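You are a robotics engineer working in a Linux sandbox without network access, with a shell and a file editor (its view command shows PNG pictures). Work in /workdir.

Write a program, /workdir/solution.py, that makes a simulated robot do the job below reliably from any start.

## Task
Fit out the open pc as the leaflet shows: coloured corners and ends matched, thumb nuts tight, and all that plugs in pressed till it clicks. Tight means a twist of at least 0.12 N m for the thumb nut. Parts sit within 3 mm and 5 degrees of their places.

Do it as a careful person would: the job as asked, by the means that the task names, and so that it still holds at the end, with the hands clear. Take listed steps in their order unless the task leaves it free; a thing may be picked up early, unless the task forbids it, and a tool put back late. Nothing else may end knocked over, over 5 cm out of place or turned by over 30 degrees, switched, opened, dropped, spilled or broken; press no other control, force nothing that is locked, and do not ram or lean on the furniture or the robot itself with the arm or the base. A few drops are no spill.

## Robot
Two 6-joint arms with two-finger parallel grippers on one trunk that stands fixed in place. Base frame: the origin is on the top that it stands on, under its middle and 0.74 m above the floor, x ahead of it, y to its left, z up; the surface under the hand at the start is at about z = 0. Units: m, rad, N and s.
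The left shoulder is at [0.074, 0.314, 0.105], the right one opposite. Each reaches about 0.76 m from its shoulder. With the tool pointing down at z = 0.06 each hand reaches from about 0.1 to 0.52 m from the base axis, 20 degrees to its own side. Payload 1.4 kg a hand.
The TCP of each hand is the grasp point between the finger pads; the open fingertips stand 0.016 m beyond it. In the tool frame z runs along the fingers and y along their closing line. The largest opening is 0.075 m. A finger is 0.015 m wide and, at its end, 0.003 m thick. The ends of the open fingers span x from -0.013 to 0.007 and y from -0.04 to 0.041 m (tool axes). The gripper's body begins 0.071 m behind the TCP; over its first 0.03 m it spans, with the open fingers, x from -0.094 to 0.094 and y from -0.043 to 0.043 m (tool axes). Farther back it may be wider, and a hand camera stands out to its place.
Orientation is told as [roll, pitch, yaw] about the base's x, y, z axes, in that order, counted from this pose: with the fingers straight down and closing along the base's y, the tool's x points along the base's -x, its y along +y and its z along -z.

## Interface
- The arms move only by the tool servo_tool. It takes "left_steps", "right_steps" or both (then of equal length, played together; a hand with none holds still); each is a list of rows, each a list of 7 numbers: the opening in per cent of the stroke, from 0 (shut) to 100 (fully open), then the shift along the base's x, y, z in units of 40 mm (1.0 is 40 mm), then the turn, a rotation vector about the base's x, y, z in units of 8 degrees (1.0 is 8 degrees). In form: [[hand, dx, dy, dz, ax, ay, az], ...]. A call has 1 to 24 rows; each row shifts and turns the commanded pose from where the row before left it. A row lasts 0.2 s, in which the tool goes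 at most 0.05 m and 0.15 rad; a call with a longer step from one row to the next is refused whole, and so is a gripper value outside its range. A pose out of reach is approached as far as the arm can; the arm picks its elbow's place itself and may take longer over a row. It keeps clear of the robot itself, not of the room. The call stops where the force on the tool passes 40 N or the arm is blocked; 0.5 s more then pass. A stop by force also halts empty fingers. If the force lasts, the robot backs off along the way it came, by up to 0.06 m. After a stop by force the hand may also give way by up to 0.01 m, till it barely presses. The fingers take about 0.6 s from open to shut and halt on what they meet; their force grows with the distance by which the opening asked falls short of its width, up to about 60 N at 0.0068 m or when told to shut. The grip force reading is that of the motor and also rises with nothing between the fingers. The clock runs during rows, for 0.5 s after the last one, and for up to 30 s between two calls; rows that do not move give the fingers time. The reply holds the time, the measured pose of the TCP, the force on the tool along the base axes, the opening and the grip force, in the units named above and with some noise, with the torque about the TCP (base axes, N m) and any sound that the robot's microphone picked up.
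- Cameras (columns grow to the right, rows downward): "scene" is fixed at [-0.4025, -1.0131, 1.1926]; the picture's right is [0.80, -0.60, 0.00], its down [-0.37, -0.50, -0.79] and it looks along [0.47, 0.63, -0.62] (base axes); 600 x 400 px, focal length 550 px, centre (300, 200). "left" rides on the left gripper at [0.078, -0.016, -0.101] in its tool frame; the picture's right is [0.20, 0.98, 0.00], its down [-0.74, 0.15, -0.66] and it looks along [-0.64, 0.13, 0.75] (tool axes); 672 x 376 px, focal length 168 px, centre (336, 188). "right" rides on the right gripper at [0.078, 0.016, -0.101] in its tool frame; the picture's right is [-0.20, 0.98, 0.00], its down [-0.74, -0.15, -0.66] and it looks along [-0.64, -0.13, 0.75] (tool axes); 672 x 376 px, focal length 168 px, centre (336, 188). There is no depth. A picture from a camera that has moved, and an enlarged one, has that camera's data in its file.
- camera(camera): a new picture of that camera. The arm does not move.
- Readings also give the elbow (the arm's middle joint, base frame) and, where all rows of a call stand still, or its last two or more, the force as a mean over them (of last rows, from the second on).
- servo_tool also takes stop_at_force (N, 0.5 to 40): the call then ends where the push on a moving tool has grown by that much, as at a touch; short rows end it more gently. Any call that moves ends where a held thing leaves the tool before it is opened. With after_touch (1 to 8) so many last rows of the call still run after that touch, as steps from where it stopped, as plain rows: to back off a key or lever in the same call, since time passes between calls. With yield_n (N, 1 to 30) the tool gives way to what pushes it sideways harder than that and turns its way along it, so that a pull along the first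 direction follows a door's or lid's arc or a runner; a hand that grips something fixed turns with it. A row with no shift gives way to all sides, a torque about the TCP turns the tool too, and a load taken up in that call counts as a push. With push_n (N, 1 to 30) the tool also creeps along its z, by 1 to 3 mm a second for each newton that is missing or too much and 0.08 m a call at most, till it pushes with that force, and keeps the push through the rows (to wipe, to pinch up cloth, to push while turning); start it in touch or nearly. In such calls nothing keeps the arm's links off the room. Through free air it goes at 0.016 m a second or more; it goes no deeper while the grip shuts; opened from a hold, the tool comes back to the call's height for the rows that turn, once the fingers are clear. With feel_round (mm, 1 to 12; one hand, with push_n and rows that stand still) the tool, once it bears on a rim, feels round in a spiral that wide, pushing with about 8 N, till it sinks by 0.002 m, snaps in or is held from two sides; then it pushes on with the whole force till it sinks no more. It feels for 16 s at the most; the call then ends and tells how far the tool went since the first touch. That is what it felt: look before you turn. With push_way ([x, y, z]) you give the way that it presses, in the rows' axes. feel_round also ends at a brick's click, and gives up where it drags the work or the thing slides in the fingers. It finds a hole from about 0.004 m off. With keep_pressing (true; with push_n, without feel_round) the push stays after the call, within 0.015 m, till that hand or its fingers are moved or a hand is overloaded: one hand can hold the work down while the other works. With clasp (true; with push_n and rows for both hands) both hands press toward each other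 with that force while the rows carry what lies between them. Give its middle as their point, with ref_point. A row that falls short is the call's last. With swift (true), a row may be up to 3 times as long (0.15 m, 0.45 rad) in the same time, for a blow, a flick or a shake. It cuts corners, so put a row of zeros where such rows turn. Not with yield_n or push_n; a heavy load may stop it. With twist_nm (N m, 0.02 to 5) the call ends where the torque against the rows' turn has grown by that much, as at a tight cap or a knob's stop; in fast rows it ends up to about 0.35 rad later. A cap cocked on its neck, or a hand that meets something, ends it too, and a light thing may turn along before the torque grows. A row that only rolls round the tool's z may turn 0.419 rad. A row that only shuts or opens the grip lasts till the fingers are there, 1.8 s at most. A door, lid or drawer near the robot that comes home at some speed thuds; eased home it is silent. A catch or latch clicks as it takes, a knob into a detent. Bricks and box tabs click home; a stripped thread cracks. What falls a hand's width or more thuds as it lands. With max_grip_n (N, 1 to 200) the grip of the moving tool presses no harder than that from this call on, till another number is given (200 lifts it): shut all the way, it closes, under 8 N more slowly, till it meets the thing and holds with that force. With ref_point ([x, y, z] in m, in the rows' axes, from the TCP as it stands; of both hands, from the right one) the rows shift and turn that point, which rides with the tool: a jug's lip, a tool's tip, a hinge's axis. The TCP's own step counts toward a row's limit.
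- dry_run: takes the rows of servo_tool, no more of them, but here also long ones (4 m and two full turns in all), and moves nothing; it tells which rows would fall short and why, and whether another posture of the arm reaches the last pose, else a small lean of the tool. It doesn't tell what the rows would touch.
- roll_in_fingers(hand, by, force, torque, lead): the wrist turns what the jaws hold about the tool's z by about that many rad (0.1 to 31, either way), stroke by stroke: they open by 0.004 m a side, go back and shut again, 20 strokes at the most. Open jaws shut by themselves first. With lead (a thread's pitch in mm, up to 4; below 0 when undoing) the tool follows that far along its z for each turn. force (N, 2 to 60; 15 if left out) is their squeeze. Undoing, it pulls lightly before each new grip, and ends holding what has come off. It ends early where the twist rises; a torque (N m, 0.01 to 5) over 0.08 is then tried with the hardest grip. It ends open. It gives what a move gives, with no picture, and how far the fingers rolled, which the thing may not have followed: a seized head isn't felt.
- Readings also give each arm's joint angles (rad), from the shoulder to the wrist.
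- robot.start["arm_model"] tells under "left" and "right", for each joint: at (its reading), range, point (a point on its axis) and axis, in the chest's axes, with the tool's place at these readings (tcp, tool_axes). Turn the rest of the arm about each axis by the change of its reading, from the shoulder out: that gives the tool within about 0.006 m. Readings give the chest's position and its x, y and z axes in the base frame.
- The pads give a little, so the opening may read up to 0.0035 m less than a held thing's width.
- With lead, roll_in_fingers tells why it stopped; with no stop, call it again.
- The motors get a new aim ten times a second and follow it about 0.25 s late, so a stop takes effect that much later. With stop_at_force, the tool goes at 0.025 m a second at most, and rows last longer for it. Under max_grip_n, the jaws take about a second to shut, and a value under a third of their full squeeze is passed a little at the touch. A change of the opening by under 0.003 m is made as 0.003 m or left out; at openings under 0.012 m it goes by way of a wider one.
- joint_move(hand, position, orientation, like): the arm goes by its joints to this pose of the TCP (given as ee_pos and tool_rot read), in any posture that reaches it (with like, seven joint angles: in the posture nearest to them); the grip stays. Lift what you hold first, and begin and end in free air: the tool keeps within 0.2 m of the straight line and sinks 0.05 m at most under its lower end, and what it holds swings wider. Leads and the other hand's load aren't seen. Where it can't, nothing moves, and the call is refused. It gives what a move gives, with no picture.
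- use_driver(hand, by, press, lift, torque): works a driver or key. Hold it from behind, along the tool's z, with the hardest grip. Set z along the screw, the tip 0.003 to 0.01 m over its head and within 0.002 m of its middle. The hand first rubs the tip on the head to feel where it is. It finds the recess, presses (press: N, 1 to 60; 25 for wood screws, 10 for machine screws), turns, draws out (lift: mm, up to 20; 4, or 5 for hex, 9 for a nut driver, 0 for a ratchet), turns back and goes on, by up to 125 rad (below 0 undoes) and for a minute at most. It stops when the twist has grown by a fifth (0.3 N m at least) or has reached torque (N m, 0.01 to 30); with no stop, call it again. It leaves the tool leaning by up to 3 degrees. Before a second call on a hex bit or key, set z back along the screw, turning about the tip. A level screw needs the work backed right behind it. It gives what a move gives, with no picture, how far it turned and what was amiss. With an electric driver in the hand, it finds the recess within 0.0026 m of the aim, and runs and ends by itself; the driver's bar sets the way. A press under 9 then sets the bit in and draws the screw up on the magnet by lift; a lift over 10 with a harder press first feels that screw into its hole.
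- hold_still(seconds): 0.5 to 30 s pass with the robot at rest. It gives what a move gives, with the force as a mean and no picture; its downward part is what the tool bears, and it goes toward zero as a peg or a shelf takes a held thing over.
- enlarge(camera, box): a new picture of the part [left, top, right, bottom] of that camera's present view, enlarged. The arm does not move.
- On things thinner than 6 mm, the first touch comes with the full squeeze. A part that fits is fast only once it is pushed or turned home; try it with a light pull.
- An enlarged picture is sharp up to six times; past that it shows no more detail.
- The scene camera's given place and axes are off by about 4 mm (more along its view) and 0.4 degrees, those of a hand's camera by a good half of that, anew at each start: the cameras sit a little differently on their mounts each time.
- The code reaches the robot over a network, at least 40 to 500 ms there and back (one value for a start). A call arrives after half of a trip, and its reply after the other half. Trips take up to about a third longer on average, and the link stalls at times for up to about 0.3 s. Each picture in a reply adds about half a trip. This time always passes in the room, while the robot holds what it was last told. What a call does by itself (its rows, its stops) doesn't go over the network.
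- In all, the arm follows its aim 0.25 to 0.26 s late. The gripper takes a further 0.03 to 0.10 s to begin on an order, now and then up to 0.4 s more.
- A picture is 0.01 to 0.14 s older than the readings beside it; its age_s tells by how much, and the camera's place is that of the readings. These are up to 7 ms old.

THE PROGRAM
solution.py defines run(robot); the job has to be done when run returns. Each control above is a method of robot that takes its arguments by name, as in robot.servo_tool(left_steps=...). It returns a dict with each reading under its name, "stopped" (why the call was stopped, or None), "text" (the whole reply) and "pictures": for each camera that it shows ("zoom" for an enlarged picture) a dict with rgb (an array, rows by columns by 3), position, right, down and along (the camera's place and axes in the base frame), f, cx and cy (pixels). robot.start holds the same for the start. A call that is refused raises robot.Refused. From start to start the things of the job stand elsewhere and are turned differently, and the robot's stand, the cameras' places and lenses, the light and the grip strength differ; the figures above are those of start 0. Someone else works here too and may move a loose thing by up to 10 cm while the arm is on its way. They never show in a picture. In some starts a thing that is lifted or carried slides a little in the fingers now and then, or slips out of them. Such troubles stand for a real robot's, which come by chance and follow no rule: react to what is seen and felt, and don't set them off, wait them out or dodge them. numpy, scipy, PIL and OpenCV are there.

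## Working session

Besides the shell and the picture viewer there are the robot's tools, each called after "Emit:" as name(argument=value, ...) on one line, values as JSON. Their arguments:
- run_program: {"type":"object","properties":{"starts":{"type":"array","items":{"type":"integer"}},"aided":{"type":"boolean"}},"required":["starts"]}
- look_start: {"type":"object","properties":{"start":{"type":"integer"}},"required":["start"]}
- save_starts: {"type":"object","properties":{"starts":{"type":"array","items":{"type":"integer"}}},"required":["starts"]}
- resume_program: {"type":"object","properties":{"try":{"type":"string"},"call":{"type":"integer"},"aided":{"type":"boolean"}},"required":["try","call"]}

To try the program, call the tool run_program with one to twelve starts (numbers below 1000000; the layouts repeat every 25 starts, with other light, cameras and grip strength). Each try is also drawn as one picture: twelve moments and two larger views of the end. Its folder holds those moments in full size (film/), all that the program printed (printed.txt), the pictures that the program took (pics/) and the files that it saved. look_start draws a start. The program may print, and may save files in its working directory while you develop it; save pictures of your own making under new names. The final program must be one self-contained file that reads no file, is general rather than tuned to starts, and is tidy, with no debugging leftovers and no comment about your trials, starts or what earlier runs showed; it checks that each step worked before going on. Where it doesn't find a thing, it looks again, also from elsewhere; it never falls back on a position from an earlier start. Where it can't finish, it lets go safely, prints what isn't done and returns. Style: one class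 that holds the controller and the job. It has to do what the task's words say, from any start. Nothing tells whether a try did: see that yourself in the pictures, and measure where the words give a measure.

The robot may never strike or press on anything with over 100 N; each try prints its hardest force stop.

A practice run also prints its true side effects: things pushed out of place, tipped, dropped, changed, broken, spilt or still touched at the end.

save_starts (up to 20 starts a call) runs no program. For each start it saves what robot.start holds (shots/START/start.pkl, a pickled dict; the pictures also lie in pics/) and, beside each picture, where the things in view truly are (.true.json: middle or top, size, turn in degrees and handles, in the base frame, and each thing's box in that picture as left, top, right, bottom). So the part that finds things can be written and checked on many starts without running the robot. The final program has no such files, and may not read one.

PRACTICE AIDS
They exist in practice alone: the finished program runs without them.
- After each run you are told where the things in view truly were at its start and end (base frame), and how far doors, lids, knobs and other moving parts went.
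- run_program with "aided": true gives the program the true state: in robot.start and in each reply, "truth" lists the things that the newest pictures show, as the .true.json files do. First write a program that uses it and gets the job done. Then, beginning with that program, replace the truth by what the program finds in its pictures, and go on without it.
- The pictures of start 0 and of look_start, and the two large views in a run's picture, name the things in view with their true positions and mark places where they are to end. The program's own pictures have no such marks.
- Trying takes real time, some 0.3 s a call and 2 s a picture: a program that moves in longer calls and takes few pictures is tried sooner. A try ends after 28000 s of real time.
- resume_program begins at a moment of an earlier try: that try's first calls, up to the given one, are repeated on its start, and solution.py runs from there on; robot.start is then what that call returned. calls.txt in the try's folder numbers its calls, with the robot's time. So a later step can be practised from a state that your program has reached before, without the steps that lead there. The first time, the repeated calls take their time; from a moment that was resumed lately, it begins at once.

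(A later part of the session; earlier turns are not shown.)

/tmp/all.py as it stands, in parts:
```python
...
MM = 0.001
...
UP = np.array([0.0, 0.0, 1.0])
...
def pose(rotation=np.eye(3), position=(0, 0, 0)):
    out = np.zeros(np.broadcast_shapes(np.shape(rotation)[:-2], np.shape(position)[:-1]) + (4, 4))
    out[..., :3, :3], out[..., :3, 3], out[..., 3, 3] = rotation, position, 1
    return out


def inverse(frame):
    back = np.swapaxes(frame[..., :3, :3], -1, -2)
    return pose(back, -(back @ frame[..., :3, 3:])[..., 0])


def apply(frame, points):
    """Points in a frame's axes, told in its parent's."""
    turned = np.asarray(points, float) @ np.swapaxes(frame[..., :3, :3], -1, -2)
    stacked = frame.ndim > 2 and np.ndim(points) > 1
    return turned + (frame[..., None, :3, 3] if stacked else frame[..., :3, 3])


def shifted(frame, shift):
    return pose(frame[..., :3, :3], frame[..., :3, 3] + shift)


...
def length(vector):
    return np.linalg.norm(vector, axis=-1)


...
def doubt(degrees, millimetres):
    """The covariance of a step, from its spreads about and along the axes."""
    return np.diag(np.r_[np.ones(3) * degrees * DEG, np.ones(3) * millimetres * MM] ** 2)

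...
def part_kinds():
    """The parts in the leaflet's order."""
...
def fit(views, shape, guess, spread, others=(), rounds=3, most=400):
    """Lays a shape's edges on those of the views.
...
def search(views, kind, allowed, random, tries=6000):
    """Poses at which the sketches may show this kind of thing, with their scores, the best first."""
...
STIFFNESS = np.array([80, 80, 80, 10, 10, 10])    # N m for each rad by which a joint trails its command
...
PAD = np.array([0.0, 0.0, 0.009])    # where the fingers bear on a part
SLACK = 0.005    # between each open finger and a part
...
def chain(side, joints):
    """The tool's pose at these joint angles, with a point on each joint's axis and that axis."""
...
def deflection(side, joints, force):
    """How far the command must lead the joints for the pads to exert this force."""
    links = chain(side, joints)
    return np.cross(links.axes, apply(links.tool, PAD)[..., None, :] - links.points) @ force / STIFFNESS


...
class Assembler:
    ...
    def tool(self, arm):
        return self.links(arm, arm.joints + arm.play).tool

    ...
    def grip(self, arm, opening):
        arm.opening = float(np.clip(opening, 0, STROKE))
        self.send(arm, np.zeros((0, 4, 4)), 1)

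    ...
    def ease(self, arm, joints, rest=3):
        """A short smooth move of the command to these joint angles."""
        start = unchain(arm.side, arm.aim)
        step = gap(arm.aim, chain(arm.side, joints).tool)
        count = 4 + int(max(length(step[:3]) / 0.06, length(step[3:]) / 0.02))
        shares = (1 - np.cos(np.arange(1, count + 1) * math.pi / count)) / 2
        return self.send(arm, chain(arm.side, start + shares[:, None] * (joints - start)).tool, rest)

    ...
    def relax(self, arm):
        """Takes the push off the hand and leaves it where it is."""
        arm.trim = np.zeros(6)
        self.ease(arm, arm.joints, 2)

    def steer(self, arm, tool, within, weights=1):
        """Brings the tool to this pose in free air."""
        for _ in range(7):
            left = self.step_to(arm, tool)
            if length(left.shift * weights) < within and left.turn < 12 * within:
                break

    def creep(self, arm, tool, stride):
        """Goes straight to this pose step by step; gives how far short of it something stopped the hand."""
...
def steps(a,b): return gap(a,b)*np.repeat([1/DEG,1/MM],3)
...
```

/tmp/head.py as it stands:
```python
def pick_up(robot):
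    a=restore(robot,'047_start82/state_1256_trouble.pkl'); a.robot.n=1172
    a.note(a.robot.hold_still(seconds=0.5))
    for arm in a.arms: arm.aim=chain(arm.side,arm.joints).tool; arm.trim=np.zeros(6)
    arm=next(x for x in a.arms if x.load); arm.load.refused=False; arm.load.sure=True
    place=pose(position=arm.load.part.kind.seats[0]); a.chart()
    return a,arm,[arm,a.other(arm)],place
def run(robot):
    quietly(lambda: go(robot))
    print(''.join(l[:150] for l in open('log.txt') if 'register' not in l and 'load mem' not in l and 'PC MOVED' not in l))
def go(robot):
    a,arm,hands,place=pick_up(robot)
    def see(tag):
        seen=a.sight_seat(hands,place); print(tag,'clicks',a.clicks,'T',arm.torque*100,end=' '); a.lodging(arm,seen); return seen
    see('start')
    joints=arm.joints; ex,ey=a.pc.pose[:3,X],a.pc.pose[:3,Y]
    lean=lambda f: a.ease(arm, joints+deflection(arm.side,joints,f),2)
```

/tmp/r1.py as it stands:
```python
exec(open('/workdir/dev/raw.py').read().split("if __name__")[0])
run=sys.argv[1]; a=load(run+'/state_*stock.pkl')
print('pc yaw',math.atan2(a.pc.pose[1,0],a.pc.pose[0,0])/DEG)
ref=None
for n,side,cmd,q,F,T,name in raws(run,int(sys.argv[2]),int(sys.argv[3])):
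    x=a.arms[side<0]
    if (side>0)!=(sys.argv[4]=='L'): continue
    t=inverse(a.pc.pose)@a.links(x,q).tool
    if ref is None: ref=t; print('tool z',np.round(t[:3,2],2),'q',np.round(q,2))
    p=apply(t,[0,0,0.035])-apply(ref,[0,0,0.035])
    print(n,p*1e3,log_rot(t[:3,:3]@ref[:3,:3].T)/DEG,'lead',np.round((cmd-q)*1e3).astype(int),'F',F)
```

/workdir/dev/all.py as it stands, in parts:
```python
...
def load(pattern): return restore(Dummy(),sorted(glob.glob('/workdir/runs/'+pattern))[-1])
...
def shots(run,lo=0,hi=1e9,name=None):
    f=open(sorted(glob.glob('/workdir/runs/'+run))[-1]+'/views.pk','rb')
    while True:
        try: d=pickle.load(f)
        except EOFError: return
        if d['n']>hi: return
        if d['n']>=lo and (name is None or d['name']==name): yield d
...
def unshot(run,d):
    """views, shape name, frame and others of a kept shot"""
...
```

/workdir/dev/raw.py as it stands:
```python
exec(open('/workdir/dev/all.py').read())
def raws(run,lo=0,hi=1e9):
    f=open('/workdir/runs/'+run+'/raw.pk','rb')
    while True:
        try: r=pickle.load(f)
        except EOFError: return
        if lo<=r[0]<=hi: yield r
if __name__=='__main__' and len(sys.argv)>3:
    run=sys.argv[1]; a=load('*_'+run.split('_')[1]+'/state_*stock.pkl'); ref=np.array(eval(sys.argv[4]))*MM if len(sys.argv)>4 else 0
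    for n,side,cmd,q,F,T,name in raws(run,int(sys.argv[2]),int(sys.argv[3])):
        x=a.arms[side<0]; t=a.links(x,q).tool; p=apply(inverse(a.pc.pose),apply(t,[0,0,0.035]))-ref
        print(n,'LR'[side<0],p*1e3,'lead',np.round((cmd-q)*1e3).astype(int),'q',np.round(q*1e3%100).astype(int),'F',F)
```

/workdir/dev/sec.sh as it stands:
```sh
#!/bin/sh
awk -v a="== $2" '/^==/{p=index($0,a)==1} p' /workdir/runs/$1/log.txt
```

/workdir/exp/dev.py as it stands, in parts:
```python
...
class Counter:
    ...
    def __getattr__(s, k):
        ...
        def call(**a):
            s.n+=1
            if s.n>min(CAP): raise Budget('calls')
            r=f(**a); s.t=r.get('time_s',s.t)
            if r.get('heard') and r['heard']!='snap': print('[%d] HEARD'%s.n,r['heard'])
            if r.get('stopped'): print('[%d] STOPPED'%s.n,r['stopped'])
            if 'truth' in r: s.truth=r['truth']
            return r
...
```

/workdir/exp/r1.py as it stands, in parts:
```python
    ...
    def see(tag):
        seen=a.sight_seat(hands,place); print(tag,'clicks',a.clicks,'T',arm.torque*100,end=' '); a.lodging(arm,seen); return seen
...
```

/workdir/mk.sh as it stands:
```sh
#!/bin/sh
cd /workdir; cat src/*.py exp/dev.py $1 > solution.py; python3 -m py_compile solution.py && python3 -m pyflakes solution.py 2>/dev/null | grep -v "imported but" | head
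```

Emit:
resume_program(try="047_start82", call=1172)

```text
start 82: the program ran to its end; ended at 2809 s after 45 calls; force stops 0; side effects: pc ram1 is still touched; picture: runs/051_start82/film.png
truly, at the start (base frame, m): processor middle [0.233, -0.183, 0.023], turned -91.0 degrees; large heat sink middle [0.41, -0.173, 0.018], turned -89.0 degrees; white case fan middle [0.228, -0.289, 0.036], turned -91.0 degrees; power supply middle [0.499, -0.144, 0.028], turned -1.0 degrees; thumb nut middle [0.473, -0.292, 0.008], turned 169.0 degrees; thumb nut middle [0.389, -0.315, 0.008], turned 65.0 degrees; thumb nut middle [0.218, 0.016, 0.008], turned 81.0 degrees; thumb nut middle [0.555, -0.255, 0.008], turned 145.0 degrees; red cooler fan middle [0.03, -0.161, 0.008], turned -100.0 degrees; small heat sink middle [0.652, -0.289, 0.01], turned 68.0 degrees; memory module middle [0.229, 0.372, 0.029], turned -85.0 degrees; memory module middle [0.273, 0.376, 0.029], turned -85.0 degrees; graphics card middle [0.452, 0.276, 0.008], turned 15.0 degrees; network card middle [0.176, 0.371, 0.011], turned -22.0 degrees; disk drive middle [0.416, 0.388, 0.046], turned -85.0 degrees; disk drive middle [0.462, 0.391, 0.046], turned -85.0 degrees
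truly, at the end (base frame, m): large heat sink middle [0.416, 0.116, 0.041], turned -90.0 degrees; white case fan middle [0.418, 0.194, 0.04], turned 0.0 degrees; power supply middle [0.499, -0.144, 0.028], turned -1.0 degrees; thumb nut middle [0.38, 0.078, 0.049], turned 33.0 degrees; thumb nut middle [0.455, 0.153, 0.049], turned 37.0 degrees; thumb nut middle [0.455, 0.078, 0.049], turned -63.0 degrees; thumb nut middle [0.38, 0.153, 0.049], turned -57.0 degrees; red cooler fan middle [0.416, 0.116, 0.059], turned -180.0 degrees; small heat sink middle [0.29, 0.037, 0.023], turned -90.0 degrees; memory module middle [0.229, 0.372, 0.029], turned -85.0 degrees; memory module middle [0.39, 0.051, 0.033], turned 0.0 degrees; graphics card middle [0.452, 0.276, 0.008], turned 15.0 degrees; network card middle [0.176, 0.371, 0.011], turned -22.0 degrees; disk drive middle [0.416, 0.388, 0.046], turned -85.0 degrees; disk drive middle [0.462, 0.391, 0.046], turned -85.0 degrees; open pc middle [0.368, 0.071, 0.02], turned -90.0 degrees
done
start clicks 2 T [ 6.  0. 10.] [1175]   seen [ 0.1 -0.8  0.3  1.5  0.2  3.1] height 4.1 F [ 0.6 -1.3  0.7] in
f 16 -8 0 clicks 2 T [ -5. -51.   3.] [1178]   seen [ 0.1 -0.9  0.3  1.3  0.4  3. ] height 4.0 F [ 4.5  0.3 15.2] in
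f 24 -12 0 clicks 2 T [  6. -20.   1.] [1181]   seen [ 0.4 -1.6 -0.   2.7  0.6  2.2] height 4.0 F [10.8 -1.2 23.6] in
f 24 -17 0 clicks 2 T [  8. -32.  -3.] [1184]   seen [ 0.3 -1.3  0.5  1.2  0.7  2.4] height 3.9 F [15.2 -1.6 23. ] in
f 28 -21 0 clicks 2 T [ -1. -33.  -1.] [1187]   seen [ 0.5 -1.9 -0.7  1.1  0.4  2.7] height 4.9 F [20.1 -2.7 24.8] rim
f 16 -21 0 clicks 2 T [ -3. -32.   2.] [1190]   seen [-0.1 -1.8 -0.3  3.9  0.4  2.3] height 4.5 F [18.1 -1.  15.8] 
f 28 -8 0 clicks 2 T [  2. -14.  -3.] [1193]   seen [ 0.3 -0.8  1.5  0.5  1.2  1.6] height 2.5 F [ 7.9 -1.6 25.1] in
f 28 12 0 clicks 2 T [ 3. 24.  2.] [1196]   seen [ 0.5 -1.1  0.7  1.   0.4  2.6] height 3.9 F [-9.   1.1 26.7] in
f 28 20 0 clicks 2 T [ 2. 34.  1.] [1199]   seen [ 0.4 -1.2  0.5  1.   0.4  2.3] height 3.6 F [-16.5   0.   27.1] in
f 28 0 0 clicks 2 T [  3. -19.   7.] [1202]   seen [ 0.7 -1.3  0.2  1.2  0.6  2.1] height 3.7 F [ 0.2 -0.3 25.7] in
f 28 0 10 clicks 2 T [-33. -11.   2.] [1205]   seen [ 0.7 -1.2  0.4  0.8  0.4  2.4] height 3.8 F [-0.9 -8.2 25.1] in
f 28 0 -10 clicks 2 T [ 37. -16.   7.] [1208]   seen [ 0.6 -1.3  0.3  1.2 -0.1  2.2] height 3.8 F [-0.6  8.2 25.9] in
f 28 -15 0 clicks 2 T [ -9. -29.   1.] [1211]   seen [ 0.4 -0.6  1.6 12.   0.7  1.8] height 2.6 F [13.6 -1.1 23.7] 
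f 0 0 0 clicks 2 T [6. 8. 1.] [1214]   seen [ 0.2 -0.8  1.   1.   0.6  1.9] height 2.9 F [ 1.4 -1.5  1.8] in
after clicks 2 T [ 3.  9. -1.] [1217]   seen [ 0.1 -1.2  0.3  0.9  0.3  2.2] height 3.6 F [ 0.4 -1.1  4.3] in
done
```

```bash
cd /workdir && python3 - <<'E'
import json,glob
f=sorted(glob.glob('shots/7/pics/*.true.json'))[0]
d=json.load(open(f)); print(d.keys())
for t in d['things']:
    if 'mem' in t['name'] or 'pc' in t['name']: print(t)
print({k:v for k,v in d.items() if k!='things'})
E
grep -l "truth" runs/0*/solution.py | head -3
```

```text
dict_keys(['time_s', 'things'])
{'name': 'memory module', 'centre': [0.229, 0.372, 0.029], 'size': [0.132, 0.007, 0.036], 'yaw': -85.0, 'tilt': 0, 'foot_top_z': [0.011, 0.047]}
{'name': 'memory module', 'centre': [0.273, 0.376, 0.029], 'size': [0.132, 0.007, 0.036], 'yaw': -85.0, 'tilt': 0, 'foot_top_z': [0.011, 0.047], 'box': [406, 0, 579, 37]}
{'time_s': 0.0}
runs/003_start0/solution.py
runs/012_start14/solution.py
runs/013_start0/solution.py
```

```bash
cd /workdir && sed -i "s/if r.get('heard') and r\['heard'\]!='snap': print/if r.get('heard') and (r['heard']!='snap' or k!='servo_tool' or 1): print/" exp/dev.py && cat /tmp/head.py > exp/r1.py; cat >> exp/r1.py <<'E'
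    def twist(f,t):
        links=chain(arm.side,joints); return a.ease(arm, joints+deflection(arm.side,joints,f)+links.axes@t/STIFFNESS,2)
    ez=UP
    for name,t in (('yaw+',0.8*ez),('yaw-',-0.8*ez),('roll+',0.5*ex),('roll-',-0.5*ex),('pitch+',0.8*ey),('none',0*ez)):
        twist(-24*UP,t); see(name)
        if a.clicks>2: return 'click'
    lean(0*UP); see('relaxed')
    load=arm.load; frame=a.tool(arm)@load.pose
    a.relax(arm); a.grip(arm,load.width+2*SLACK)
    goal=shifted(a.tool(arm),0.076*ex); a.creep(arm,goal,25*MM); a.steer(arm,goal,1*MM)
    a.grip(arm,0); load.pose=inverse(a.tool(arm))@frame
    see('regripped'); see('regripped'); print('grip at',apply(inverse(load.pose),PAD)/MM)
    joints=arm.joints
    for d in (12,22,31,36,0,-6,-12,0,12,22,31):
        r=lean(-d*UP); see('f %d'%d)
        if a.clicks>2 or r['halt']: break
    lean(-3*UP); see('after')
    return 'done'
E
./mk.sh exp/r1.py
```

```text
(no output)
```

Emit:
resume_program(try="047_start82", call=1172)

```text
start 82: the program ran to its end; ended at 2802 s after 52 calls; force stops 0; side effects: pc ram1 is still touched; picture: runs/052_start82/film.png
truly, at the start (base frame, m): processor middle [0.233, -0.183, 0.023], turned -91.0 degrees; large heat sink middle [0.41, -0.173, 0.018], turned -89.0 degrees; white case fan middle [0.228, -0.289, 0.036], turned -91.0 degrees; power supply middle [0.499, -0.144, 0.028], turned -1.0 degrees; thumb nut middle [0.473, -0.292, 0.008], turned 169.0 degrees; thumb nut middle [0.389, -0.315, 0.008], turned 65.0 degrees; thumb nut middle [0.218, 0.016, 0.008], turned 81.0 degrees; thumb nut middle [0.555, -0.255, 0.008], turned 145.0 degrees; red cooler fan middle [0.03, -0.161, 0.008], turned -100.0 degrees; small heat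 sink middle [0.652, -0.289, 0.01], turned 68.0 degrees; memory module middle [0.229, 0.372, 0.029], turned -85.0 degrees; memory module middle [0.273, 0.376, 0.029], turned -85.0 degrees; graphics card middle [0.452, 0.276, 0.008], turned 15.0 degrees; network card middle [0.176, 0.371, 0.011], turned -22.0 degrees; disk drive middle [0.416, 0.388, 0.046], turned -85.0 degrees; disk drive middle [0.462, 0.391, 0.046], turned -85.0 degrees
truly, at the end (base frame, m): large heat sink middle [0.417, 0.116, 0.041], turned -90.0 degrees; white case fan middle [0.418, 0.194, 0.04], turned 0.0 degrees; power supply middle [0.499, -0.144, 0.028], turned -1.0 degrees; thumb nut middle [0.38, 0.078, 0.049], turned 33.0 degrees; thumb nut middle [0.455, 0.153, 0.049], turned 37.0 degrees; thumb nut middle [0.38, 0.153, 0.049], turned -57.0 degrees; red cooler fan middle [0.417, 0.116, 0.059], turned -180.0 degrees; small heat sink middle [0.29, 0.037, 0.023], turned -90.0 degrees; memory module middle [0.229, 0.372, 0.029], turned -85.0 degrees; memory module middle [0.39, 0.051, 0.034], turned 0.0 degrees; graphics card middle [0.452, 0.276, 0.008], turned 15.0 degrees; network card middle [0.176, 0.371, 0.011], turned -22.0 degrees; disk drive middle [0.416, 0.388, 0.046], turned -85.0 degrees; disk drive middle [0.462, 0.391, 0.046], turned -85.0 degrees; open pc middle [0.368, 0.071, 0.02], turned -90.0 degrees; leaflet middle [0.642, 0.07, 0.133], turned -90.0 degrees
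done
start clicks 2 T [ 6.  0. 10.] [1175]   seen [ 0.1 -0.8  0.3  1.4  0.1  3.2] height 4.1 F [ 0.6 -1.3  0.7] in
yaw+ clicks 2 T [  1. -54. -49.] [1178]   seen [ 0.3 -1.2  0.5  1.3  0.3  2.6] height 4.0 F [-2.  -0.3 22.4] in
yaw- clicks 2 T [  6. -10.  60.] [1181]   seen [ 0.5 -1.4  0.2  1.6  0.4  2.5] height 4.1 F [-0.5 -0.4 23.1] in
roll+ clicks 2 T [-12.  -5.   7.] [1184]   seen [ 0.6 -1.4  0.2  1.2  0.4  2.4] height 4.0 F [-0.4 -0.8 22.7] in
roll- clicks 2 T [ 15. -29.   6.] [1187]   seen [ 0.1 -1.2  0.5  1.3  0.4  2.3] height 3.7 F [-0.5 -0.1 22.3] in
pitch+ clicks 2 T [  3. -49.   7.] [1190]   seen [ 0.4 -1.4  0.2  1.5  0.4  2.5] height 4.2 F [-0.5 -0.4 22.9] in
none clicks 2 T [  4. -16.   6.] [1193]   seen [ 0.3 -1.3  0.3  1.1  0.5  2.5] height 4.0 F [-0.1 -0.4 22.1] in
relaxed clicks 2 T [0. 0. 0.] [1196]   seen [ 0.2 -1.3  0.2  0.8  0.   2.1] height 3.6 F [-3.9  3.1 -0.9] in
regripped clicks 2 T [-2.  5. 10.] [1206]   seen [ 0.2 -1.4  0.   1.3 -0.1  2.2] height 3.9 F [1.  0.3 1.2] in
regripped clicks 2 T [-2.  5. 10.] [1208]   seen [ 0.2 -1.5 -0.   1.3 -0.1  2.3] height 4.0 F [1.  0.3 1.2] in
grip at [55.2  0.2 22.1]
f 12 clicks 2 T [4. 8. 9.] [1211]   seen [-0.1 -1.5 -0.   1.4 -0.   2.7] height 4.4 F [ 1.  -1.3 12.3] rim
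f 22 clicks 2 T [ -6. -12.  10.] [1214]   seen [ 0.1 -1.5 -0.2  1.3 -0.3  2. ] height 3.8 F [-1.6  1.7 19.7] in
f 31 clicks 2 T [ -5. -11.   4.] [1217]   seen [-0.2 -1.8 -0.6  1.1  0.2  2.1] height 4.2 F [ 0.  -0.1 27.6] in
[1218] STOPPED stopped in row 6 (left hand): the arm was blocked; the commanded pose is now the measured one
[1219] anchored [ 0.1 -0.1 -0.1 -0.1 -0.7 -0.2] F [-5.3  3.   0. ]
f 36 clicks 2 T [-8. -5. -2.] [1221]   seen [-0.  -1.5 -0.1  0.9 -0.6  2.4] height 4.1 F [-5.3  3.   0. ] in
after clicks 2 T [ 1. -2. -1.] [1224]   seen [-0.  -1.5 -0.1  0.8 -0.   2.6] height 4.3 F [-0.5 -0.1  2.4] rim
done
```

```bash
cd /workdir && cat > /tmp/seat.py <<'E'
exec(open('/workdir/dev/all.py').read())
import re
run=sys.argv[1]
secs={}
for f in glob.glob('/workdir/runs/%s/state_*after*'%run):
    m=re.search(r'state_(\d+)_after_(\d+)_(\d+)',f); secs[m[2]+'.'+m[3]]=int(m[1])
K=part_kinds()[6]; out={0:[],1:[]}
for d in shots(run,secs['6.0'],1e9):
    if d['name'] not in('load','seated') or len(d['views'])<2: continue
    pcs=[f for n,f in d['others'] if n=='pc']
    if not pcs: continue
    V,others=unshot(run,d); S={k.name:k.shape for k in part_kinds()}
    for j in (0,1):
        if j==1 and d['n']<secs['6.1']: continue
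        fr=pcs[0]@pose(position=K.seats[j])
        o=[(s,f) for s,f in others if length(f[:3,3]-fr[:3,3])>0.004]+[(S[d['shape']],d['frame'])]
        try: s=fit(V,K.shape,fr,doubt(1,1.5),o,6)
        except Exception as e: continue
        if s.found>0.42 and s.count>120: out[j].append(np.r_[steps(fr,s.pose),s.found])
for j in out:
    if out[j]: print(run[4:],j,len(out[j]),np.median(out[j],0),'sd',np.std(out[j],0)[[1,3,5]])
E
nproc; for r in 047_start74 047_start75 047_start76 047_start77 047_start80 047_start81 047_start83 047_start84 046_start72 046_start73 046_start65 047_start82; do echo $r; done | OMP_NUM_THREADS=1 xargs -P 4 -I{} timeout 250 python3 /tmp/seat.py {} 2>&1 | sort | cut -c1-160
```

```text
2
start65 0 3 [ 0.   0.   0.5  0.5 -0.1  0.9  0.5] sd [0.1 0.2 0. ]
start72 0 3 [ 0.2 -0.5  0.1  0.1 -0.1  1.2  0.4] sd [0.1 0.2 0.5]
start72 1 3 [-0.   0.4  0.  -0.7  0.2  1.8  0.4] sd [0.  0.1 0.2]
start73 0 8 [-0.  -0.1  0.1  0.6 -0.   0.8  0.5] sd [0.3 0.3 0.3]
start74 0 4 [ 0.1  0.3  0.3 -1.4 -0.6  1.5  0.5] sd [0.1 0.2 0.2]
start74 1 3 [ 0.1 -0.6  0.1 -0.  -0.2  1.6  0.4] sd [0.1 0.3 0.1]
start75 0 3 [ 0.1  0.   0.4 -0.1  0.2  0.3  0.5] sd [0.  0.4 0.3]
start75 1 1 [-0.1 -0.8  0.3 -0.7 -0.2  1.8  0.4] sd [0. 0. 0.]
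start76 0 2 [-0.2  0.3  0.1 -1.  -0.1  1.4  0.5] sd [0.  0.1 0.2]
start76 1 4 [-0.5 -0.2  0.  -0.2 -0.2  0.9  0.5] sd [0.2 0.2 0.5]
start77 0 6 [ 0.  -0.7  0.2 -0.5 -0.3  1.4  0.5] sd [0.1 0.3 0.1]
start80 0 3 [ 0.  -0.5  0.4  0.6  0.2  1.2  0.4] sd [0.1 0.1 0.1]
start81 0 4 [ 0.  -0.1  0.4  0.4  0.   0.9  0.4] sd [0.2 0.2 0.2]
start81 1 3 [-0.  -0.9  0.2  0.7 -0.3  1.8  0.5] sd [0. 0. 0.]
start82 1 2 [ 0.  -0.1  0.1 -1.1 -0.5  2.1  0.5] sd [0. 0. 0.]
start83 0 9 [-0.3 -0.1  0.3 -0.2 -0.   3.4  0.5] sd [0.2 0.3 0.4]
start83 1 8 [ 0.1 -0.3  0.1  0.6  0.2  1.7  0.5] sd [0.2 0.1 0.2]
start84 0 5 [-0.  -0.3  0.3  0.7 -0.3  1.7  0.5] sd [0.1 0.3 0.4]
```

```bash
cd /workdir && cat /tmp/head.py > exp/r1.py; cat >> exp/r1.py <<'E'
    lean(-30*UP); see('jam'); lean(0*UP)
    for rep in range(2):
      for d,x in [(-9,-4),(-14,-3),(0,-6),(6,-9),(11,-11),(16,-11),(22,-9),(28,-4),(0,0)]:
        r=lean(-d*UP+x*ex); see('f %d %d'%(d,x))
        if a.clicks>2 or r['halt']: break
      if a.clicks>2: break
    lean(-16*UP); see('after16'); lean(-26*UP); see('after26'); lean(-3*UP); see('after')
    return 'done'
E
./mk.sh exp/r1.py
```

```text
(no output)
```

Emit:
resume_program(try="047_start82", call=1172)

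```text
start 82: the program ran to its end; ended at 2831 s after 70 calls; force stops 0; side effects: pc ram1 is still touched; picture: runs/053_start82/film.png
truly, at the start (base frame, m): processor middle [0.233, -0.183, 0.023], turned -91.0 degrees; large heat sink middle [0.41, -0.173, 0.018], turned -89.0 degrees; white case fan middle [0.228, -0.289, 0.036], turned -91.0 degrees; power supply middle [0.499, -0.144, 0.028], turned -1.0 degrees; thumb nut middle [0.473, -0.292, 0.008], turned 169.0 degrees; thumb nut middle [0.389, -0.315, 0.008], turned 65.0 degrees; thumb nut middle [0.218, 0.016, 0.008], turned 81.0 degrees; thumb nut middle [0.555, -0.255, 0.008], turned 145.0 degrees; red cooler fan middle [0.03, -0.161, 0.008], turned -100.0 degrees; small heat sink middle [0.652, -0.289, 0.01], turned 68.0 degrees; memory module middle [0.229, 0.372, 0.029], turned -85.0 degrees; memory module middle [0.273, 0.376, 0.029], turned -85.0 degrees; graphics card middle [0.452, 0.276, 0.008], turned 15.0 degrees; network card middle [0.176, 0.371, 0.011], turned -22.0 degrees; disk drive middle [0.416, 0.388, 0.046], turned -85.0 degrees; disk drive middle [0.462, 0.391, 0.046], turned -85.0 degrees
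truly, at the end (base frame, m): large heat sink middle [0.416, 0.116, 0.041], turned -90.0 degrees; white case fan middle [0.418, 0.194, 0.04], turned 0.0 degrees; power supply middle [0.499, -0.144, 0.028], turned -1.0 degrees; thumb nut middle [0.38, 0.078, 0.049], turned 33.0 degrees; thumb nut middle [0.455, 0.153, 0.049], turned 37.0 degrees; thumb nut middle [0.455, 0.078, 0.049], turned -63.0 degrees; thumb nut middle [0.38, 0.153, 0.049], turned -57.0 degrees; red cooler fan middle [0.416, 0.116, 0.059], turned -180.0 degrees; small heat sink middle [0.289, 0.038, 0.023], turned -90.0 degrees; memory module middle [0.229, 0.372, 0.029], turned -85.0 degrees; memory module middle [0.39, 0.051, 0.034], turned 0.0 degrees; graphics card middle [0.452, 0.276, 0.008], turned 15.0 degrees; network card middle [0.176, 0.371, 0.011], turned -22.0 degrees; disk drive middle [0.416, 0.388, 0.046], turned -85.0 degrees; disk drive middle [0.462, 0.391, 0.046], turned -85.0 degrees; open pc middle [0.367, 0.071, 0.02], turned -90.0 degrees

jam clicks 2 T [ -4. -37.   9.] [1178]   seen [ 0.4 -1.4  0.2  1.2  0.1  2.4] height 4.0 F [-1.4 -0.9 26.5] in
f -9 -4 clicks 2 T [  5. -19.   5.] [1182]   seen [ 0.3 -1.3  0.3  1.3  0.2  2.6] height 4.1 F [ 3.3 -1.  -8.1] in
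f -14 -3 clicks 2 T [ 6. -7.  4.] [1185]   seen [ 0.2 -1.4  0.1  1.3  0.   2.5] height 4.1 F [  4.1  -2.2 -12.1] in
f 0 -6 clicks 2 T [  2. -12.   3.] [1188]   seen [ 0.  -1.4  0.3  1.3  0.4  2.5] height 4.1 F [ 7.1 -2.5  1.6] in
f 6 -9 clicks 2 T [ -1. -48.   4.] [1191]   seen [ 0.1 -1.5  0.2  1.4  0.1  2.6] height 4.3 F [5.4 0.2 4.1] rim
f 11 -11 clicks 2 T [ -4. -39.   0.] [1194]   seen [ 0.4 -1.7 -0.2  1.3  0.8  2.2] height 4.1 F [ 8.6 -0.9 10.5] in
f 16 -11 clicks 2 T [  1. -29.   2.] [1197]   seen [ 1.2 -1.6  0.1  3.4  1.4  1.9] height 3.8 F [ 8.  -0.3 14.4] 
f 22 -9 clicks 2 T [ -1. -34.   1.] [1200]   seen [ 0.8 -1.7  0.   2.4  0.4  2.6] height 4.7 F [ 4.7 -0.2 19.2] rim
f 28 -4 clicks 2 T [  7. -21.   0.] [1203]   seen [ 0.6 -1.5 -0.   2.7  0.5  2.1] height 3.8 F [ 2.7 -1.5 25.2] in
f 0 0 clicks 2 T [1. 2. 1.] [1206]   seen [-0.1 -1.2  0.6  1.2  0.5  2.4] height 3.8 F [ 0.7 -1.   0. ] in
f -9 -4 clicks 2 T [ -1. -10.   2.] [1209]   seen [-0.2 -1.4  0.2  1.   0.2  2.3] height 3.9 F [ 2.4 -0.5 -8.3] in
f -14 -3 clicks 2 T [0. 8. 4.] [1212]   seen [-0.4 -1.5  0.2  1.3  0.4  2.8] height 4.5 F [  2.5  -0.5 -11.5] rim
f 0 -6 clicks 2 T [-5. -8. -1.] [1215]   seen [-0.2 -1.3  0.4  1.3  0.4  2.4] height 3.9 F [ 5.1 -1.1 -0.4] in
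f 6 -9 clicks 2 T [ -8. -32.  -4.] [1218]   seen [-0.2 -1.4  0.3  1.3  0.1  2.5] height 4.2 F [6.5 0.1 5.8] in
f 11 -11 clicks 2 T [ -3. -34.   2.] [1221]   seen [-0.1 -1.3  0.7  1.8  0.5  1.9] height 3.4 F [ 7.8 -0.6 10. ] in
f 16 -11 clicks 2 T [  3. -24.   1.] [1224]   seen [-0.  -1.5  0.3  0.9  0.5  2.4] height 4.0 F [ 9.  -1.2 14.5] in
f 22 -9 clicks 2 T [  9. -11.  -2.] [1227]   seen [ 0.2 -1.3  0.2  1.4  0.5  1.9] height 3.5 F [ 9.  -2.8 21.5] in
f 28 -4 clicks 2 T [-2.  3.  0.] [1230]   seen [ 0.4 -1.4  0.4  1.9  0.5  1.7] height 3.4 F [ 4.1 -1.2 26.9] in
f 0 0 clicks 2 T [ -4. -11.   2.] [1233]   seen [-0.1 -1.2  0.7  1.1  0.4  2.5] height 3.9 F [-2.7  1.3 -0.6] in
after16 clicks 2 T [ 1. -2. -1.] [1236]   seen [-0.  -1.2  0.4  0.7  0.1  2.3] height 3.8 F [-0.1  0.8 15.6] in
after26 clicks 2 T [ 2.  4. -2.] [1239]   seen [ 0.  -1.3  0.4  1.1  0.5  2.3] height 3.8 F [ 1.  -1.  24.6] in
after clicks 2 T [ 6. 13. -1.] [1242]   seen [-0.1 -1.3  0.4  1.   0.1  2.5] height 4.0 F [ 1.4 -1.6  3.8] in
done
```

```bash
cd /workdir; sh dev/sec.sh 047_start79 2.2 | cut -c1-170 | grep -v "register\|anchored" | head -90
```

```text
== 2.2 thumb nut
[472] plan thumb nut holds [0, 6] ends [0.4 2. ] cost 3.6 right insert
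[472] plan thumb nut holds [5, 6] ends [0.4 2. ] cost 6.9 right hand_over
[478] inspect thumb nut found 0.60 merit 0.36 [ 0.  -0.7  0.1  1.7 -1.4 -2.9] at [ 182.1 -239.8    3.3] rivals 0.37
[486] load thumb nut views 1 found 0.63 width 15.3 [ 0.   1.2 -0.  -0.3  0.1 -1.6]
[486] plan thumb nut holds [1] ends [0.4 2. ] cost 2.3 right insert
[495] load thumb nut views 2 found 0.37 width 15.3 [-0.2 -0.4  0.2  0.7 -0.   0.8]
[498] load thumb nut views 2 found 0.44 width 15.3 [-0.2  0.3  0.2 -0.6 -0.1 -0.7]
[518] touch [-0.3 -0.4  0.1  1.5 -0.9  8.8] F [0.7 2.6 3.9] 
[520] load thumb nut views 2 found 0.33 width 15.3 [ 0.1  0.5 -0.2 -0.5 -0.   0.7]
[520]   seen [-0.6  0.2 -0.1  1.3 -1.9 10.2] height 10.3 F [0.7 2.6 3.9] rim
[524] load thumb nut views 2 found 0.44 width 15.3 [-0.  -1.1  0.   2.2  0.1 -0. ]
[545] touch [-0.2 -0.3  0.1  1.3 -0.5  7. ] F [1.2 1.5 4.4] 
[547] load thumb nut views 2 found 0.37 width 15.3 [-0.1 -0.2 -0.  -1.8 -0.1  0. ]
[547]   seen [-0.5 -0.5 -0.5  2.1 -1.1  9.6] height 9.7 F [1.2 1.5 4.4] rim
[551] load thumb nut views 2 found 0.49 width 15.3 [ 0.  -0.1 -0.1  0.8  0.1 -0.5]
[569] touch [-0.1 -0.5 -0.1  2.4 -0.1  7.9] F [1.6 0.9 2.7] 
[571] load thumb nut views 2 found 0.31 width 15.3 [-0.1  1.1  0.1 -1.1 -0.2  0. ]
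[571]   seen [-0.1  0.4 -0.5  2.5 -0.2 10.2] height 10.2 F [1.6 0.9 2.7] 
[575] load thumb nut views 2 found 0.46 width 15.3 [ 0.1 -0.1 -0.3  0.4  0.1  0.2]
[592] touch [-0.5 -0.3 -0.   1.8  1.1  8.7] F [0.2 1.  2.9] 
[594] load thumb nut views 2 found 0.29 width 15.3 [-0.2 -0.   0.2 -0.2 -0.1 -0.4]
[594]   seen [-0.4 -0.7 -0.3  2.9  1.8  9.9] height 9.9 F [0.2 1.  2.9] 
[598] load thumb nut views 2 found 0.46 width 15.3 [-0.1 -0.7  0.1  1.1  0.1  0.3]
Trying again: the thumb nut does not go home.
[604] plan thumb nut holds [1] ends [0.4 5. ] cost 5.1 right insert
[608] load thumb nut views 2 found 0.55 width 15.3 [ 0.4 -0.4 -0.7 -1.   0.3 -0.5]
[608] shown thumb nut refused found 0.46 choice 0 1.00 0.52 0.43 0.41 0.30 0.26 0.20 0.26
[608] plan thumb nut holds [1] ends [0.4 5. ] cost 5.3 right insert
[616] load thumb nut views 2 found 0.36 width 15.3 [-0.1  0.2  0.1  1.   0.  -0.1]
[620] load thumb nut views 2 found 0.39 width 15.3 [-0.   1.  -0.  -0.9 -0.1  0.2]
[638] touch [-0.1 -0.5 -0.1  1.  -1.1  8.6] F [0.8 1.2 3.8] 
[640] load thumb nut views 2 found 0.34 width 15.3 [-0.   0.7  0.  -0.6 -0.1  0.9]
[640]   seen [-0.2  0.2 -0.4  1.  -1.8 10.1] height 10.1 F [0.8 1.2 3.8] rim
[644] load thumb nut views 2 found 0.44 width 15.3 [ 0.1 -0.4 -0.2  0.5  0.1 -0.5]
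[660] touch [-0.2 -0.4  0.   1.7 -0.6  8.8] F [2.1 1.1 3.6] 
[661] PC MOVED [ 0.   0.   0.3 -2.4  4.1  0. ]
[662] load thumb nut views 2 found 0.22 width 15.3 [-0.  -0.1  0.  -0.  -0.  -0.2]
[662]   seen [-0.  -0.4 -0.1 -2.1 -2.  11. ] height 11.0 F [2.1 1.1 3.6] 
[666] load thumb nut views 2 found 0.35 width 15.3 [ 0.  -1.7 -0.1 -0.7 -0.3  1.2]
[686] touch [-0.2 -0.6 -0.   1.6 -1.5  9.1] F [1.1 0.2 3.6] 
[688] load thumb nut views 2 found 0.25 width 15.3 [ 0.  -0.9 -0.1  0.4  0.   0.4]
[688]   seen [-0.4 -1.8  0.1  2.6 -1.3 11.1] height 11.3 F [1.1 0.2 3.6] 
[692] load thumb nut views 2 found 0.38 width 15.3 [-0.3  0.8  0.4  2.7 -0.1  1.5]
[705] touch [-0.5 -0.7  0.   2.2  0.7  6.6] F [2.3 2.8 3. ] 
[707] load thumb nut views 2 found 0.25 width 15.3 [-0.   0.4  0.   0.2 -0.   0.4]
[707]   seen [-0.2 -0.4 -0.1  2.6  1.4  6.6] height 6.6 F [2.3 2.8 3. ] 
[711] load thumb nut views 2 found 0.36 width 15.3 [-0.2 -0.5  0.3 -0.6  0.1 -0.9]
Trying again: the thumb nut does not go home.
[717] plan thumb nut holds [1] ends [0.6 8.4] cost 8.1 right insert
[721] load thumb nut views 2 found 0.50 width 15.3 [ 0.3  1.1 -0.4 -1.9  0.2 -3. ]
[721] shown thumb nut refused found 0.48 choice 0 1.00 0.51 0.51 0.39 0.35 0.29 0.18 0.17
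[721] plan thumb nut holds [1] ends [0.4 8.4] cost 7.4 right insert
[730] load thumb nut views 2 found 0.20 width 15.3 [-0.  -0.4  0.1 -0.3 -0.2  1.3]
[736] load thumb nut views 2 found 0.29 width 15.3 [ 0.1  2.1 -0.3 -0.3  0.1  0.7]
[749] touch [-0.1 -0.1 -0.  -0.1 -0.6  3.2] F [2.4 2.4 3.4] 
[751] load thumb nut views 2 found 0.26 width 15.5 [-0.   0.4  0.1 -0.5 -0.1  0.4]
[751]   seen [-0.   0.8 -0.3 -3.3 -3.1  5. ] height 5.1 F [2.4 2.4 3.4] 
[755] load thumb nut views 2 found 0.28 width 15.5 [ 0.   3.2 -0.1 -0.4  0.1  0.2]
Trying again: the thumb nut does not go home.
[761] plan thumb nut holds [1] ends [ 0.6 11.1] cost 20.6 right hand_over
[768] load thumb nut views 2 found 0.50 width 15.5 [ 0.  -3.9  0.1  1.3  0.1 -2.3]
[771] offer found 0.33 [-0.5  0.1 -1.3 -2.5  1.7 -4.5]
[774] offer found 0.32 [ 0.  -0.1 -0.4  0.3 -0.   0.1]
[783] load thumb nut views 1 found 0.14 width 9.7 [-0.3 -0.6 -0.1  0.3 -0.5  0.9]
[786] load thumb nut views 2 found 0.13 width 9.7 [-0.3 -0.6 -0.1  0.2 -0.5  1.1]
[786] plan thumb nut holds [1] ends [ 0.5 11.1] cost 15.6 left hand_over
[793] load thumb nut views 2 found 0.30 width 9.7 [-0.4  0.1 -0.3 -1.4 -0.3  3.4]
[796] offer found 0.61 [-0.2  0.1 -0.3  2.2  3.4  2.9]
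[800] offer found 0.58 [ 0.  -0.1  0.   0.2  1.2 -0.3]
[809] load thumb nut views 1 found 0.58 width 15.5 [-0.5  1.3  0.6  2.9  0.  -1.7]
[809] plan thumb nut holds [1] ends [ 0.5 11.6] cost 10.3 right insert
[817] load thumb nut views 2 found 0.47 width 15.3 [ 0.3 -2.5  0.3  0.  -0.3  2.2]
[817] plan thumb nut holds [1] ends [ 0.6 11. ] cost 3.4 right insert
[824] PC MOVED [ 0.   0.  -0.5  3.2 -5.3  0. ]
[825] load thumb nut views 2 found 0.52 width 15.3 [ 0.1  2.  -0.1  0.2  0.2 -2.5]
[825] plan thumb nut holds [1] ends [ 0.6 10.7] cost 10.7 right insert
[833] load thumb nut views 2 found 0.42 width 15.3 [-0.1  0.8  0.   0.3  0.1 -0.5]
[838] load thumb nut views 2 found 0.43 width 15.3 [ 0.2 -0.9 -0.2  0.2  0.1 -0.5]
[857] touch [ 0.6 -0.4  0.2 -0.5  2.8  8.3] F [-1.6 -1.3  3. ] 
[859] load thumb nut views 2 found 0.35 width 15.3 [-0.3  1.1  0.2 -0.8 -0.4  1.6]
[859]   seen [-0.3 -0.3 -0.2  0.8  2.8 10.1] height 10.2 F [-1.6 -1.3  3. ] 
[863] load thumb nut views 2 found 0.51 width 15.3 [ 0.1 -0.7 -0.2  0.6  0.3 -1. ]
[882] touch [ 0.4 -0.   0.1  0.1  1.4  8.7] F [-0.5 -0.5  3.1] 
[883] PC MOVED [ 0.   0.   0.4 -3.4  0.8  0. ]
[884] load thumb nut views 2 found 0.31 width 15.3 [ 0.1  0.1 -0.2  0.   0.1 -0.5]
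[884]   seen [ 0.2 -0.6 -0.1  0.7  2.  10.5] height 10.5 F [-0.5 -0.5  3.1] rim
[888] load thumb nut views 2 found 0.43 width 15.3 [-0.1 -0.7  0.1 -0.1 -0.  -0. ]
FAILED thumb nut Budget('calls')
[898] load thumb nut views 1 found 0.56 width 15.3 [ 0.2 -0.2 -0.3  0.3  0.1 -0.7]
```

```bash
cd /workdir && python3 /tmp/r1.py 047_start79 499 572 R | cut -c1-110
```

```text
pc yaw 1.103964915894332
tool z [ 0.   0.8 -0.6] q [ 0.9  1.   0.8  0.6  1.1 -0.4]
499 [0. 0. 0.] [0. 0. 0.] lead [  5 -26  31 -22   9  -1] F [ 0.7  0.8 -0.2]
500 [ 1.1 -0.3  0.9] [ 0.1  0.  -0.1] lead [  4 -29  44 -34   6  -1] F [-1.4 -1.7 -1.1]
501 [ 1.7 -0.5 -1.2] [ 0.4 -0.1 -0.2] lead [  3 -22  25 -17   2  -3] F [1.5 2.6 0.5]
502 [ 2.6 -1.  -0.9] [ 0.4 -0.1 -0.2] lead [  3 -19  14  -7   0  -5] F [ 0.4 -0.9  0.1]
503 [ 2.4 -0.5  3.3] [ 0.8 -0.   0.1] lead [  3 -16  20  -9   6  -4] F [-0.9 -0.4 -1.8]
504 [ 2.3 -0.7  4.4] [0.7 0.1 0.1] lead [  4 -15  31 -17  11  -4] F [-0.9 -1.5 -0.3]
505 [ 3.4 -1.2  1.8] [ 0.4 -0.2  0.1] lead [  4 -16  36 -20  11   1] F [-0.6 -0.1  1.1]
506 [ 3.4 -1.4 -4.1] [ 0.4 -0.1 -0.1] lead [  4 -10  11   0  11   2] F [2.3 2.1 1. ]
507 [ 4.3 -0.8 -4.2] [ 0.6 -0.2 -0.1] lead [  5 -10  20  -3  12   4] F [-2.4 -2.9 -0.5]
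508 [ 3.8 -1.1 -4.3] [ 0.4 -0.  -0.3] lead [  5 -10  30 -11   9   1] F [ 0.4 -1.  -0.3]
509 [ 3.7 -0.1 -4.1] [ 0.7 -0.1 -0.2] lead [ 5 -8 32 -6 10 -1] F [2.2 3.  2. ]
510 [ 3.5  0.5 -4.2] [ 0.7 -0.2 -0.1] lead [ 5 -8 36 -3  9 -2] F [-0.6 -0.6  1.5]
511 [ 2.8  0.6 -4.4] [ 0.7 -0.2  0. ] lead [ 5 -9 43 -4 11 -2] F [-0.5 -0.5  1.2]
512 [ 2.5  0.7 -4.5] [ 0.7 -0.2  0.1] lead [ 6 -7 45  0 12 -2] F [-2.2 -1.8  1.3]
513 [ 2.2  0.5 -4.6] [ 0.9 -0.3  0.1] lead [ 6  1 34 13 13 -2] F [1.9 2.8 2.5]
514 [ 2.2  0.4 -4.7] [ 0.8 -0.4  0.1] lead [ 7  6 28 21 14  0] F [2.1 1.8 3.6]
515 [ 1.9  0.6 -4.9] [ 0.7 -0.3  0.2] lead [ 7  8 30 23 15  2] F [-1.  -1.6  1.7]
516 [ 2.1  0.6 -5.1] [ 0.6 -0.1  0.2] lead [ 9  4 43 17 17  3] F [-0.5 -2.2  1.7]
517 [ 1.6  0.7 -4.9] [ 0.8 -0.1  0. ] lead [ 9 12 33 30 18  0] F [1.5 2.  3.4]
518 [ 1.6  1.1 -5.1] [ 0.7 -0.2  0.2] lead [ 9 11 42 27 20  3] F [0.7 2.6 3.9]
521 [ 4.1  1.  -2.5] [1.  0.2 0.4] lead [  7 -13  32 -19  14   0] F [0.7 0.8 1.3]
522 [ 7.   7.2 21.3] [ 3.  -0.8  0.9] lead [  4 -20  48 -34   6   0] F [-1.8 -3.2 -1.3]
525 [ 5.6  4.9 13.1] [ 1.8 -0.5  0.2] lead [  7 -21  21 -10  18   1] F [ 2.4  3.7 -0.2]
526 [3.3 0.4 6.6] [ 0.1 -0.4 -0.5] lead [  8 -22  34 -21  14   2] F [-0.9 -1.5 -0.5]
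527 [ 3.  -0.1  2.9] [-0.1 -0.2 -0.5] lead [ 10 -23  37 -20  15   3] F [1.9 1.3 0.6]
528 [ 0.3 -1.2 -0.8] [-0.5  0.  -0.4] lead [  9 -19  23 -15  16   4] F [ 0.7  1.  -0.8]
529 [1.1 0.8 5.4] [-0.1 -0.4 -0.4] lead [  8 -19  37 -24  15   5] F [-1.5 -3.5 -0.5]
530 [ 0.7 -0.2 -1.4] [-0.5 -0.1 -0.7] lead [  6 -16  22 -13   9   1] F [ 1.6  1.2 -0.1]
531 [2.1 0.3 4.2] [-0.2 -0.4 -0.6] lead [  6 -18  36 -22   6   3] F [-1.7 -2.2 -1.2]
532 [1.6 0.2 3.6] [-0.2 -0.  -0.7] lead [  6 -14  36 -23   6   0] F [-1.3 -2.6 -1.2]
533 [ 2.1 -0.1  2.9] [-0.2 -0.  -0.7] lead [  6 -12  37 -25   6  -2] F [-0.4  0.   0.3]
534 [ 2.1 -1.1 -2.8] [-0.5  0.  -0.4] lead [  6 -13  31 -23   9   3] F [-0.4 -0.6 -0.6]
535 [ 2.4 -1.  -4.2] [-0.4  0.  -0.4] lead [  6 -17  47 -39  11   6] F [0.9 1.1 0. ]
536 [ 3.6  1.8 -4.2] [ 0.4 -0.2 -0.7] lead [  5 -17  48 -25  13   0] F [2.5 1.6 0.7]
537 [ 3.8  1.7 -4.1] [ 0.6 -0.6 -0.5] lead [ 5 -9 34 -2 16  0] F [0.4 1.2 1.4]
538 [ 3.2  0.1 -4.5] [ 0.3 -0.3 -0.6] lead [ 5 -4 28  5 18 -1] F [1.4 1.5 2.2]
539 [ 3.4 -0.  -4.7] [ 0.3 -0.2 -0.7] lead [ 5  4 17 18 20 -4] F [-1.4 -0.9  0.9]
540 [ 3.  -0.1 -5.1] [-0.2 -0.1 -0.6] lead [ 4 -3 39  0 21 -2] F [-2.1 -3.  -0.1]
541 [ 3.5 -0.4 -5.1] [-0.2 -0.1 -0.6] lead [ 5 -5 51 -7 22 -2] F [1.1 1.6 3.2]
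542 [ 3.5 -0.4 -5.3] [ 0.1 -0.4 -0.6] lead [ 5  2 42  2 23 -1] F [-0.3  0.7  2.2]
543 [ 3.5 -0.3 -5.4] [ 0.1 -0.4 -0.6] lead [ 5  7 37  9 24 -1] F [-0.3 -0.6  2.6]
544 [ 3.6 -0.4 -5.6] [-0.1 -0.2 -0.6] lead [ 6  6 46  3 26  0] F [ 0.5 -0.7  3.9]
545 [ 3.5 -0.2 -5.6] [-0.  -0.2 -0.6] lead [ 5  8 50  3 27  0] F [1.2 1.5 4.4]
548 [ 5.4 -0.2 -4.3] [ 0.  -0.  -0.4] lead [  5 -14  32 -20   9   3] F [-0.9  0.6 -0.1]
549 [ 8.6  4.6 14.8] [ 2.  -0.9  0.1] lead [  6 -10   8  -7   7   2] F [0.7 1.6 0.4]
552 [ 7.4  4.5 17.2] [ 1.8 -0.7  0. ] lead [  9 -18  36 -27  15   8] F [-1.6 -1.7 -0.2]
553 [4.8 1.2 2.9] [ 0.2  0.1 -0.8] lead [ 10 -21  40 -24  14   4] F [-2.4 -1.6 -0.6]
554 [ 0.4  0.3 -4.1] [-0.3  0.5 -0.6] lead [  9 -16  14  -8  18   1] F [ 0.9  0.7 -0.5]
555 [1.4 1.  2.6] [-0.3 -0.  -0.7] lead [  8 -14  23 -15  13   1] F [-1.4 -1.9  0.2]
556 [ 1.4  0.2 -0.2] [-0.5  0.1 -0.8] lead [  8 -12  19 -15  10  -1] F [-0.5 -0.8 -1.3]
557 [1.8 1.1 2.3] [-0.3 -0.  -0.8] lead [  6 -12  28 -20   7  -2] F [-1.9 -2.7 -0.8]
558 [1.8 0.7 1.7] [-0.4 -0.  -0.6] lead [  6 -13  37 -28   6   1] F [-1.3 -1.6 -0.5]
559 [1.6 0.7 0.2] [-0.4  0.  -0.6] lead [  6 -13  41 -33   6   4] F [0.3 0.2 0.3]
560 [ 2.3  1.5 -4.4] [-0.1  0.2 -0.6] lead [  7 -16  36 -22   9   1] F [0.8 0.5 1. ]
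561 [ 3.3  2.1 -4.4] [ 0.3 -0.  -0.6] lead [  7 -15  41 -17  12   0] F [2.3 2.4 0.9]
562 [ 2.9  1.8 -4.5] [ 0.3 -0.2 -0.5] lead [ 6 -9 32 -4 15  2] F [1.  2.7 1.7]
563 [ 3.   1.6 -4.5] [ 0.3 -0.2 -0.5] lead [ 6 -4 26  7 18  2] F [1.8 2.4 2.1]
564 [ 2.5  0.1 -4.9] [-0.1  0.1 -0.6] lead [ 6 -1 28  4 21  3] F [-1.8 -2.3 -0.3]
565 [ 2.6  0.  -4.9] [-0.1  0.1 -0.6] lead [ 6  3 27  4 25  4] F [ 0.4 -0.7  1.2]
566 [ 2.9  0.2 -5.2] [-0.1  0.3 -0.9] lead [ 6  5 31  2 25  0] F [-1.5 -3.3  0.7]
567 [ 3.4  0.5 -5.3] [-0.1  0.2 -0.9] lead [ 6  5 36  0 26 -3] F [-1.9 -1.7  1.5]
568 [ 3.5  0.3 -5.4] [ 0.   0.1 -0.9] lead [ 6 10 33  4 27 -6] F [1.6 1.7 3.2]
569 [ 3.   0.8 -5.4] [ 0.1  0.  -0.8] lead [ 5 16 25 14 28 -9] F [1.6 0.9 2.7]
572 [ 4.8  0.8 -4.4] [ 0.3  0.3 -0.7] lead [  5 -10  21 -11   9   0] F [-0.3  1.1  1.1]
```

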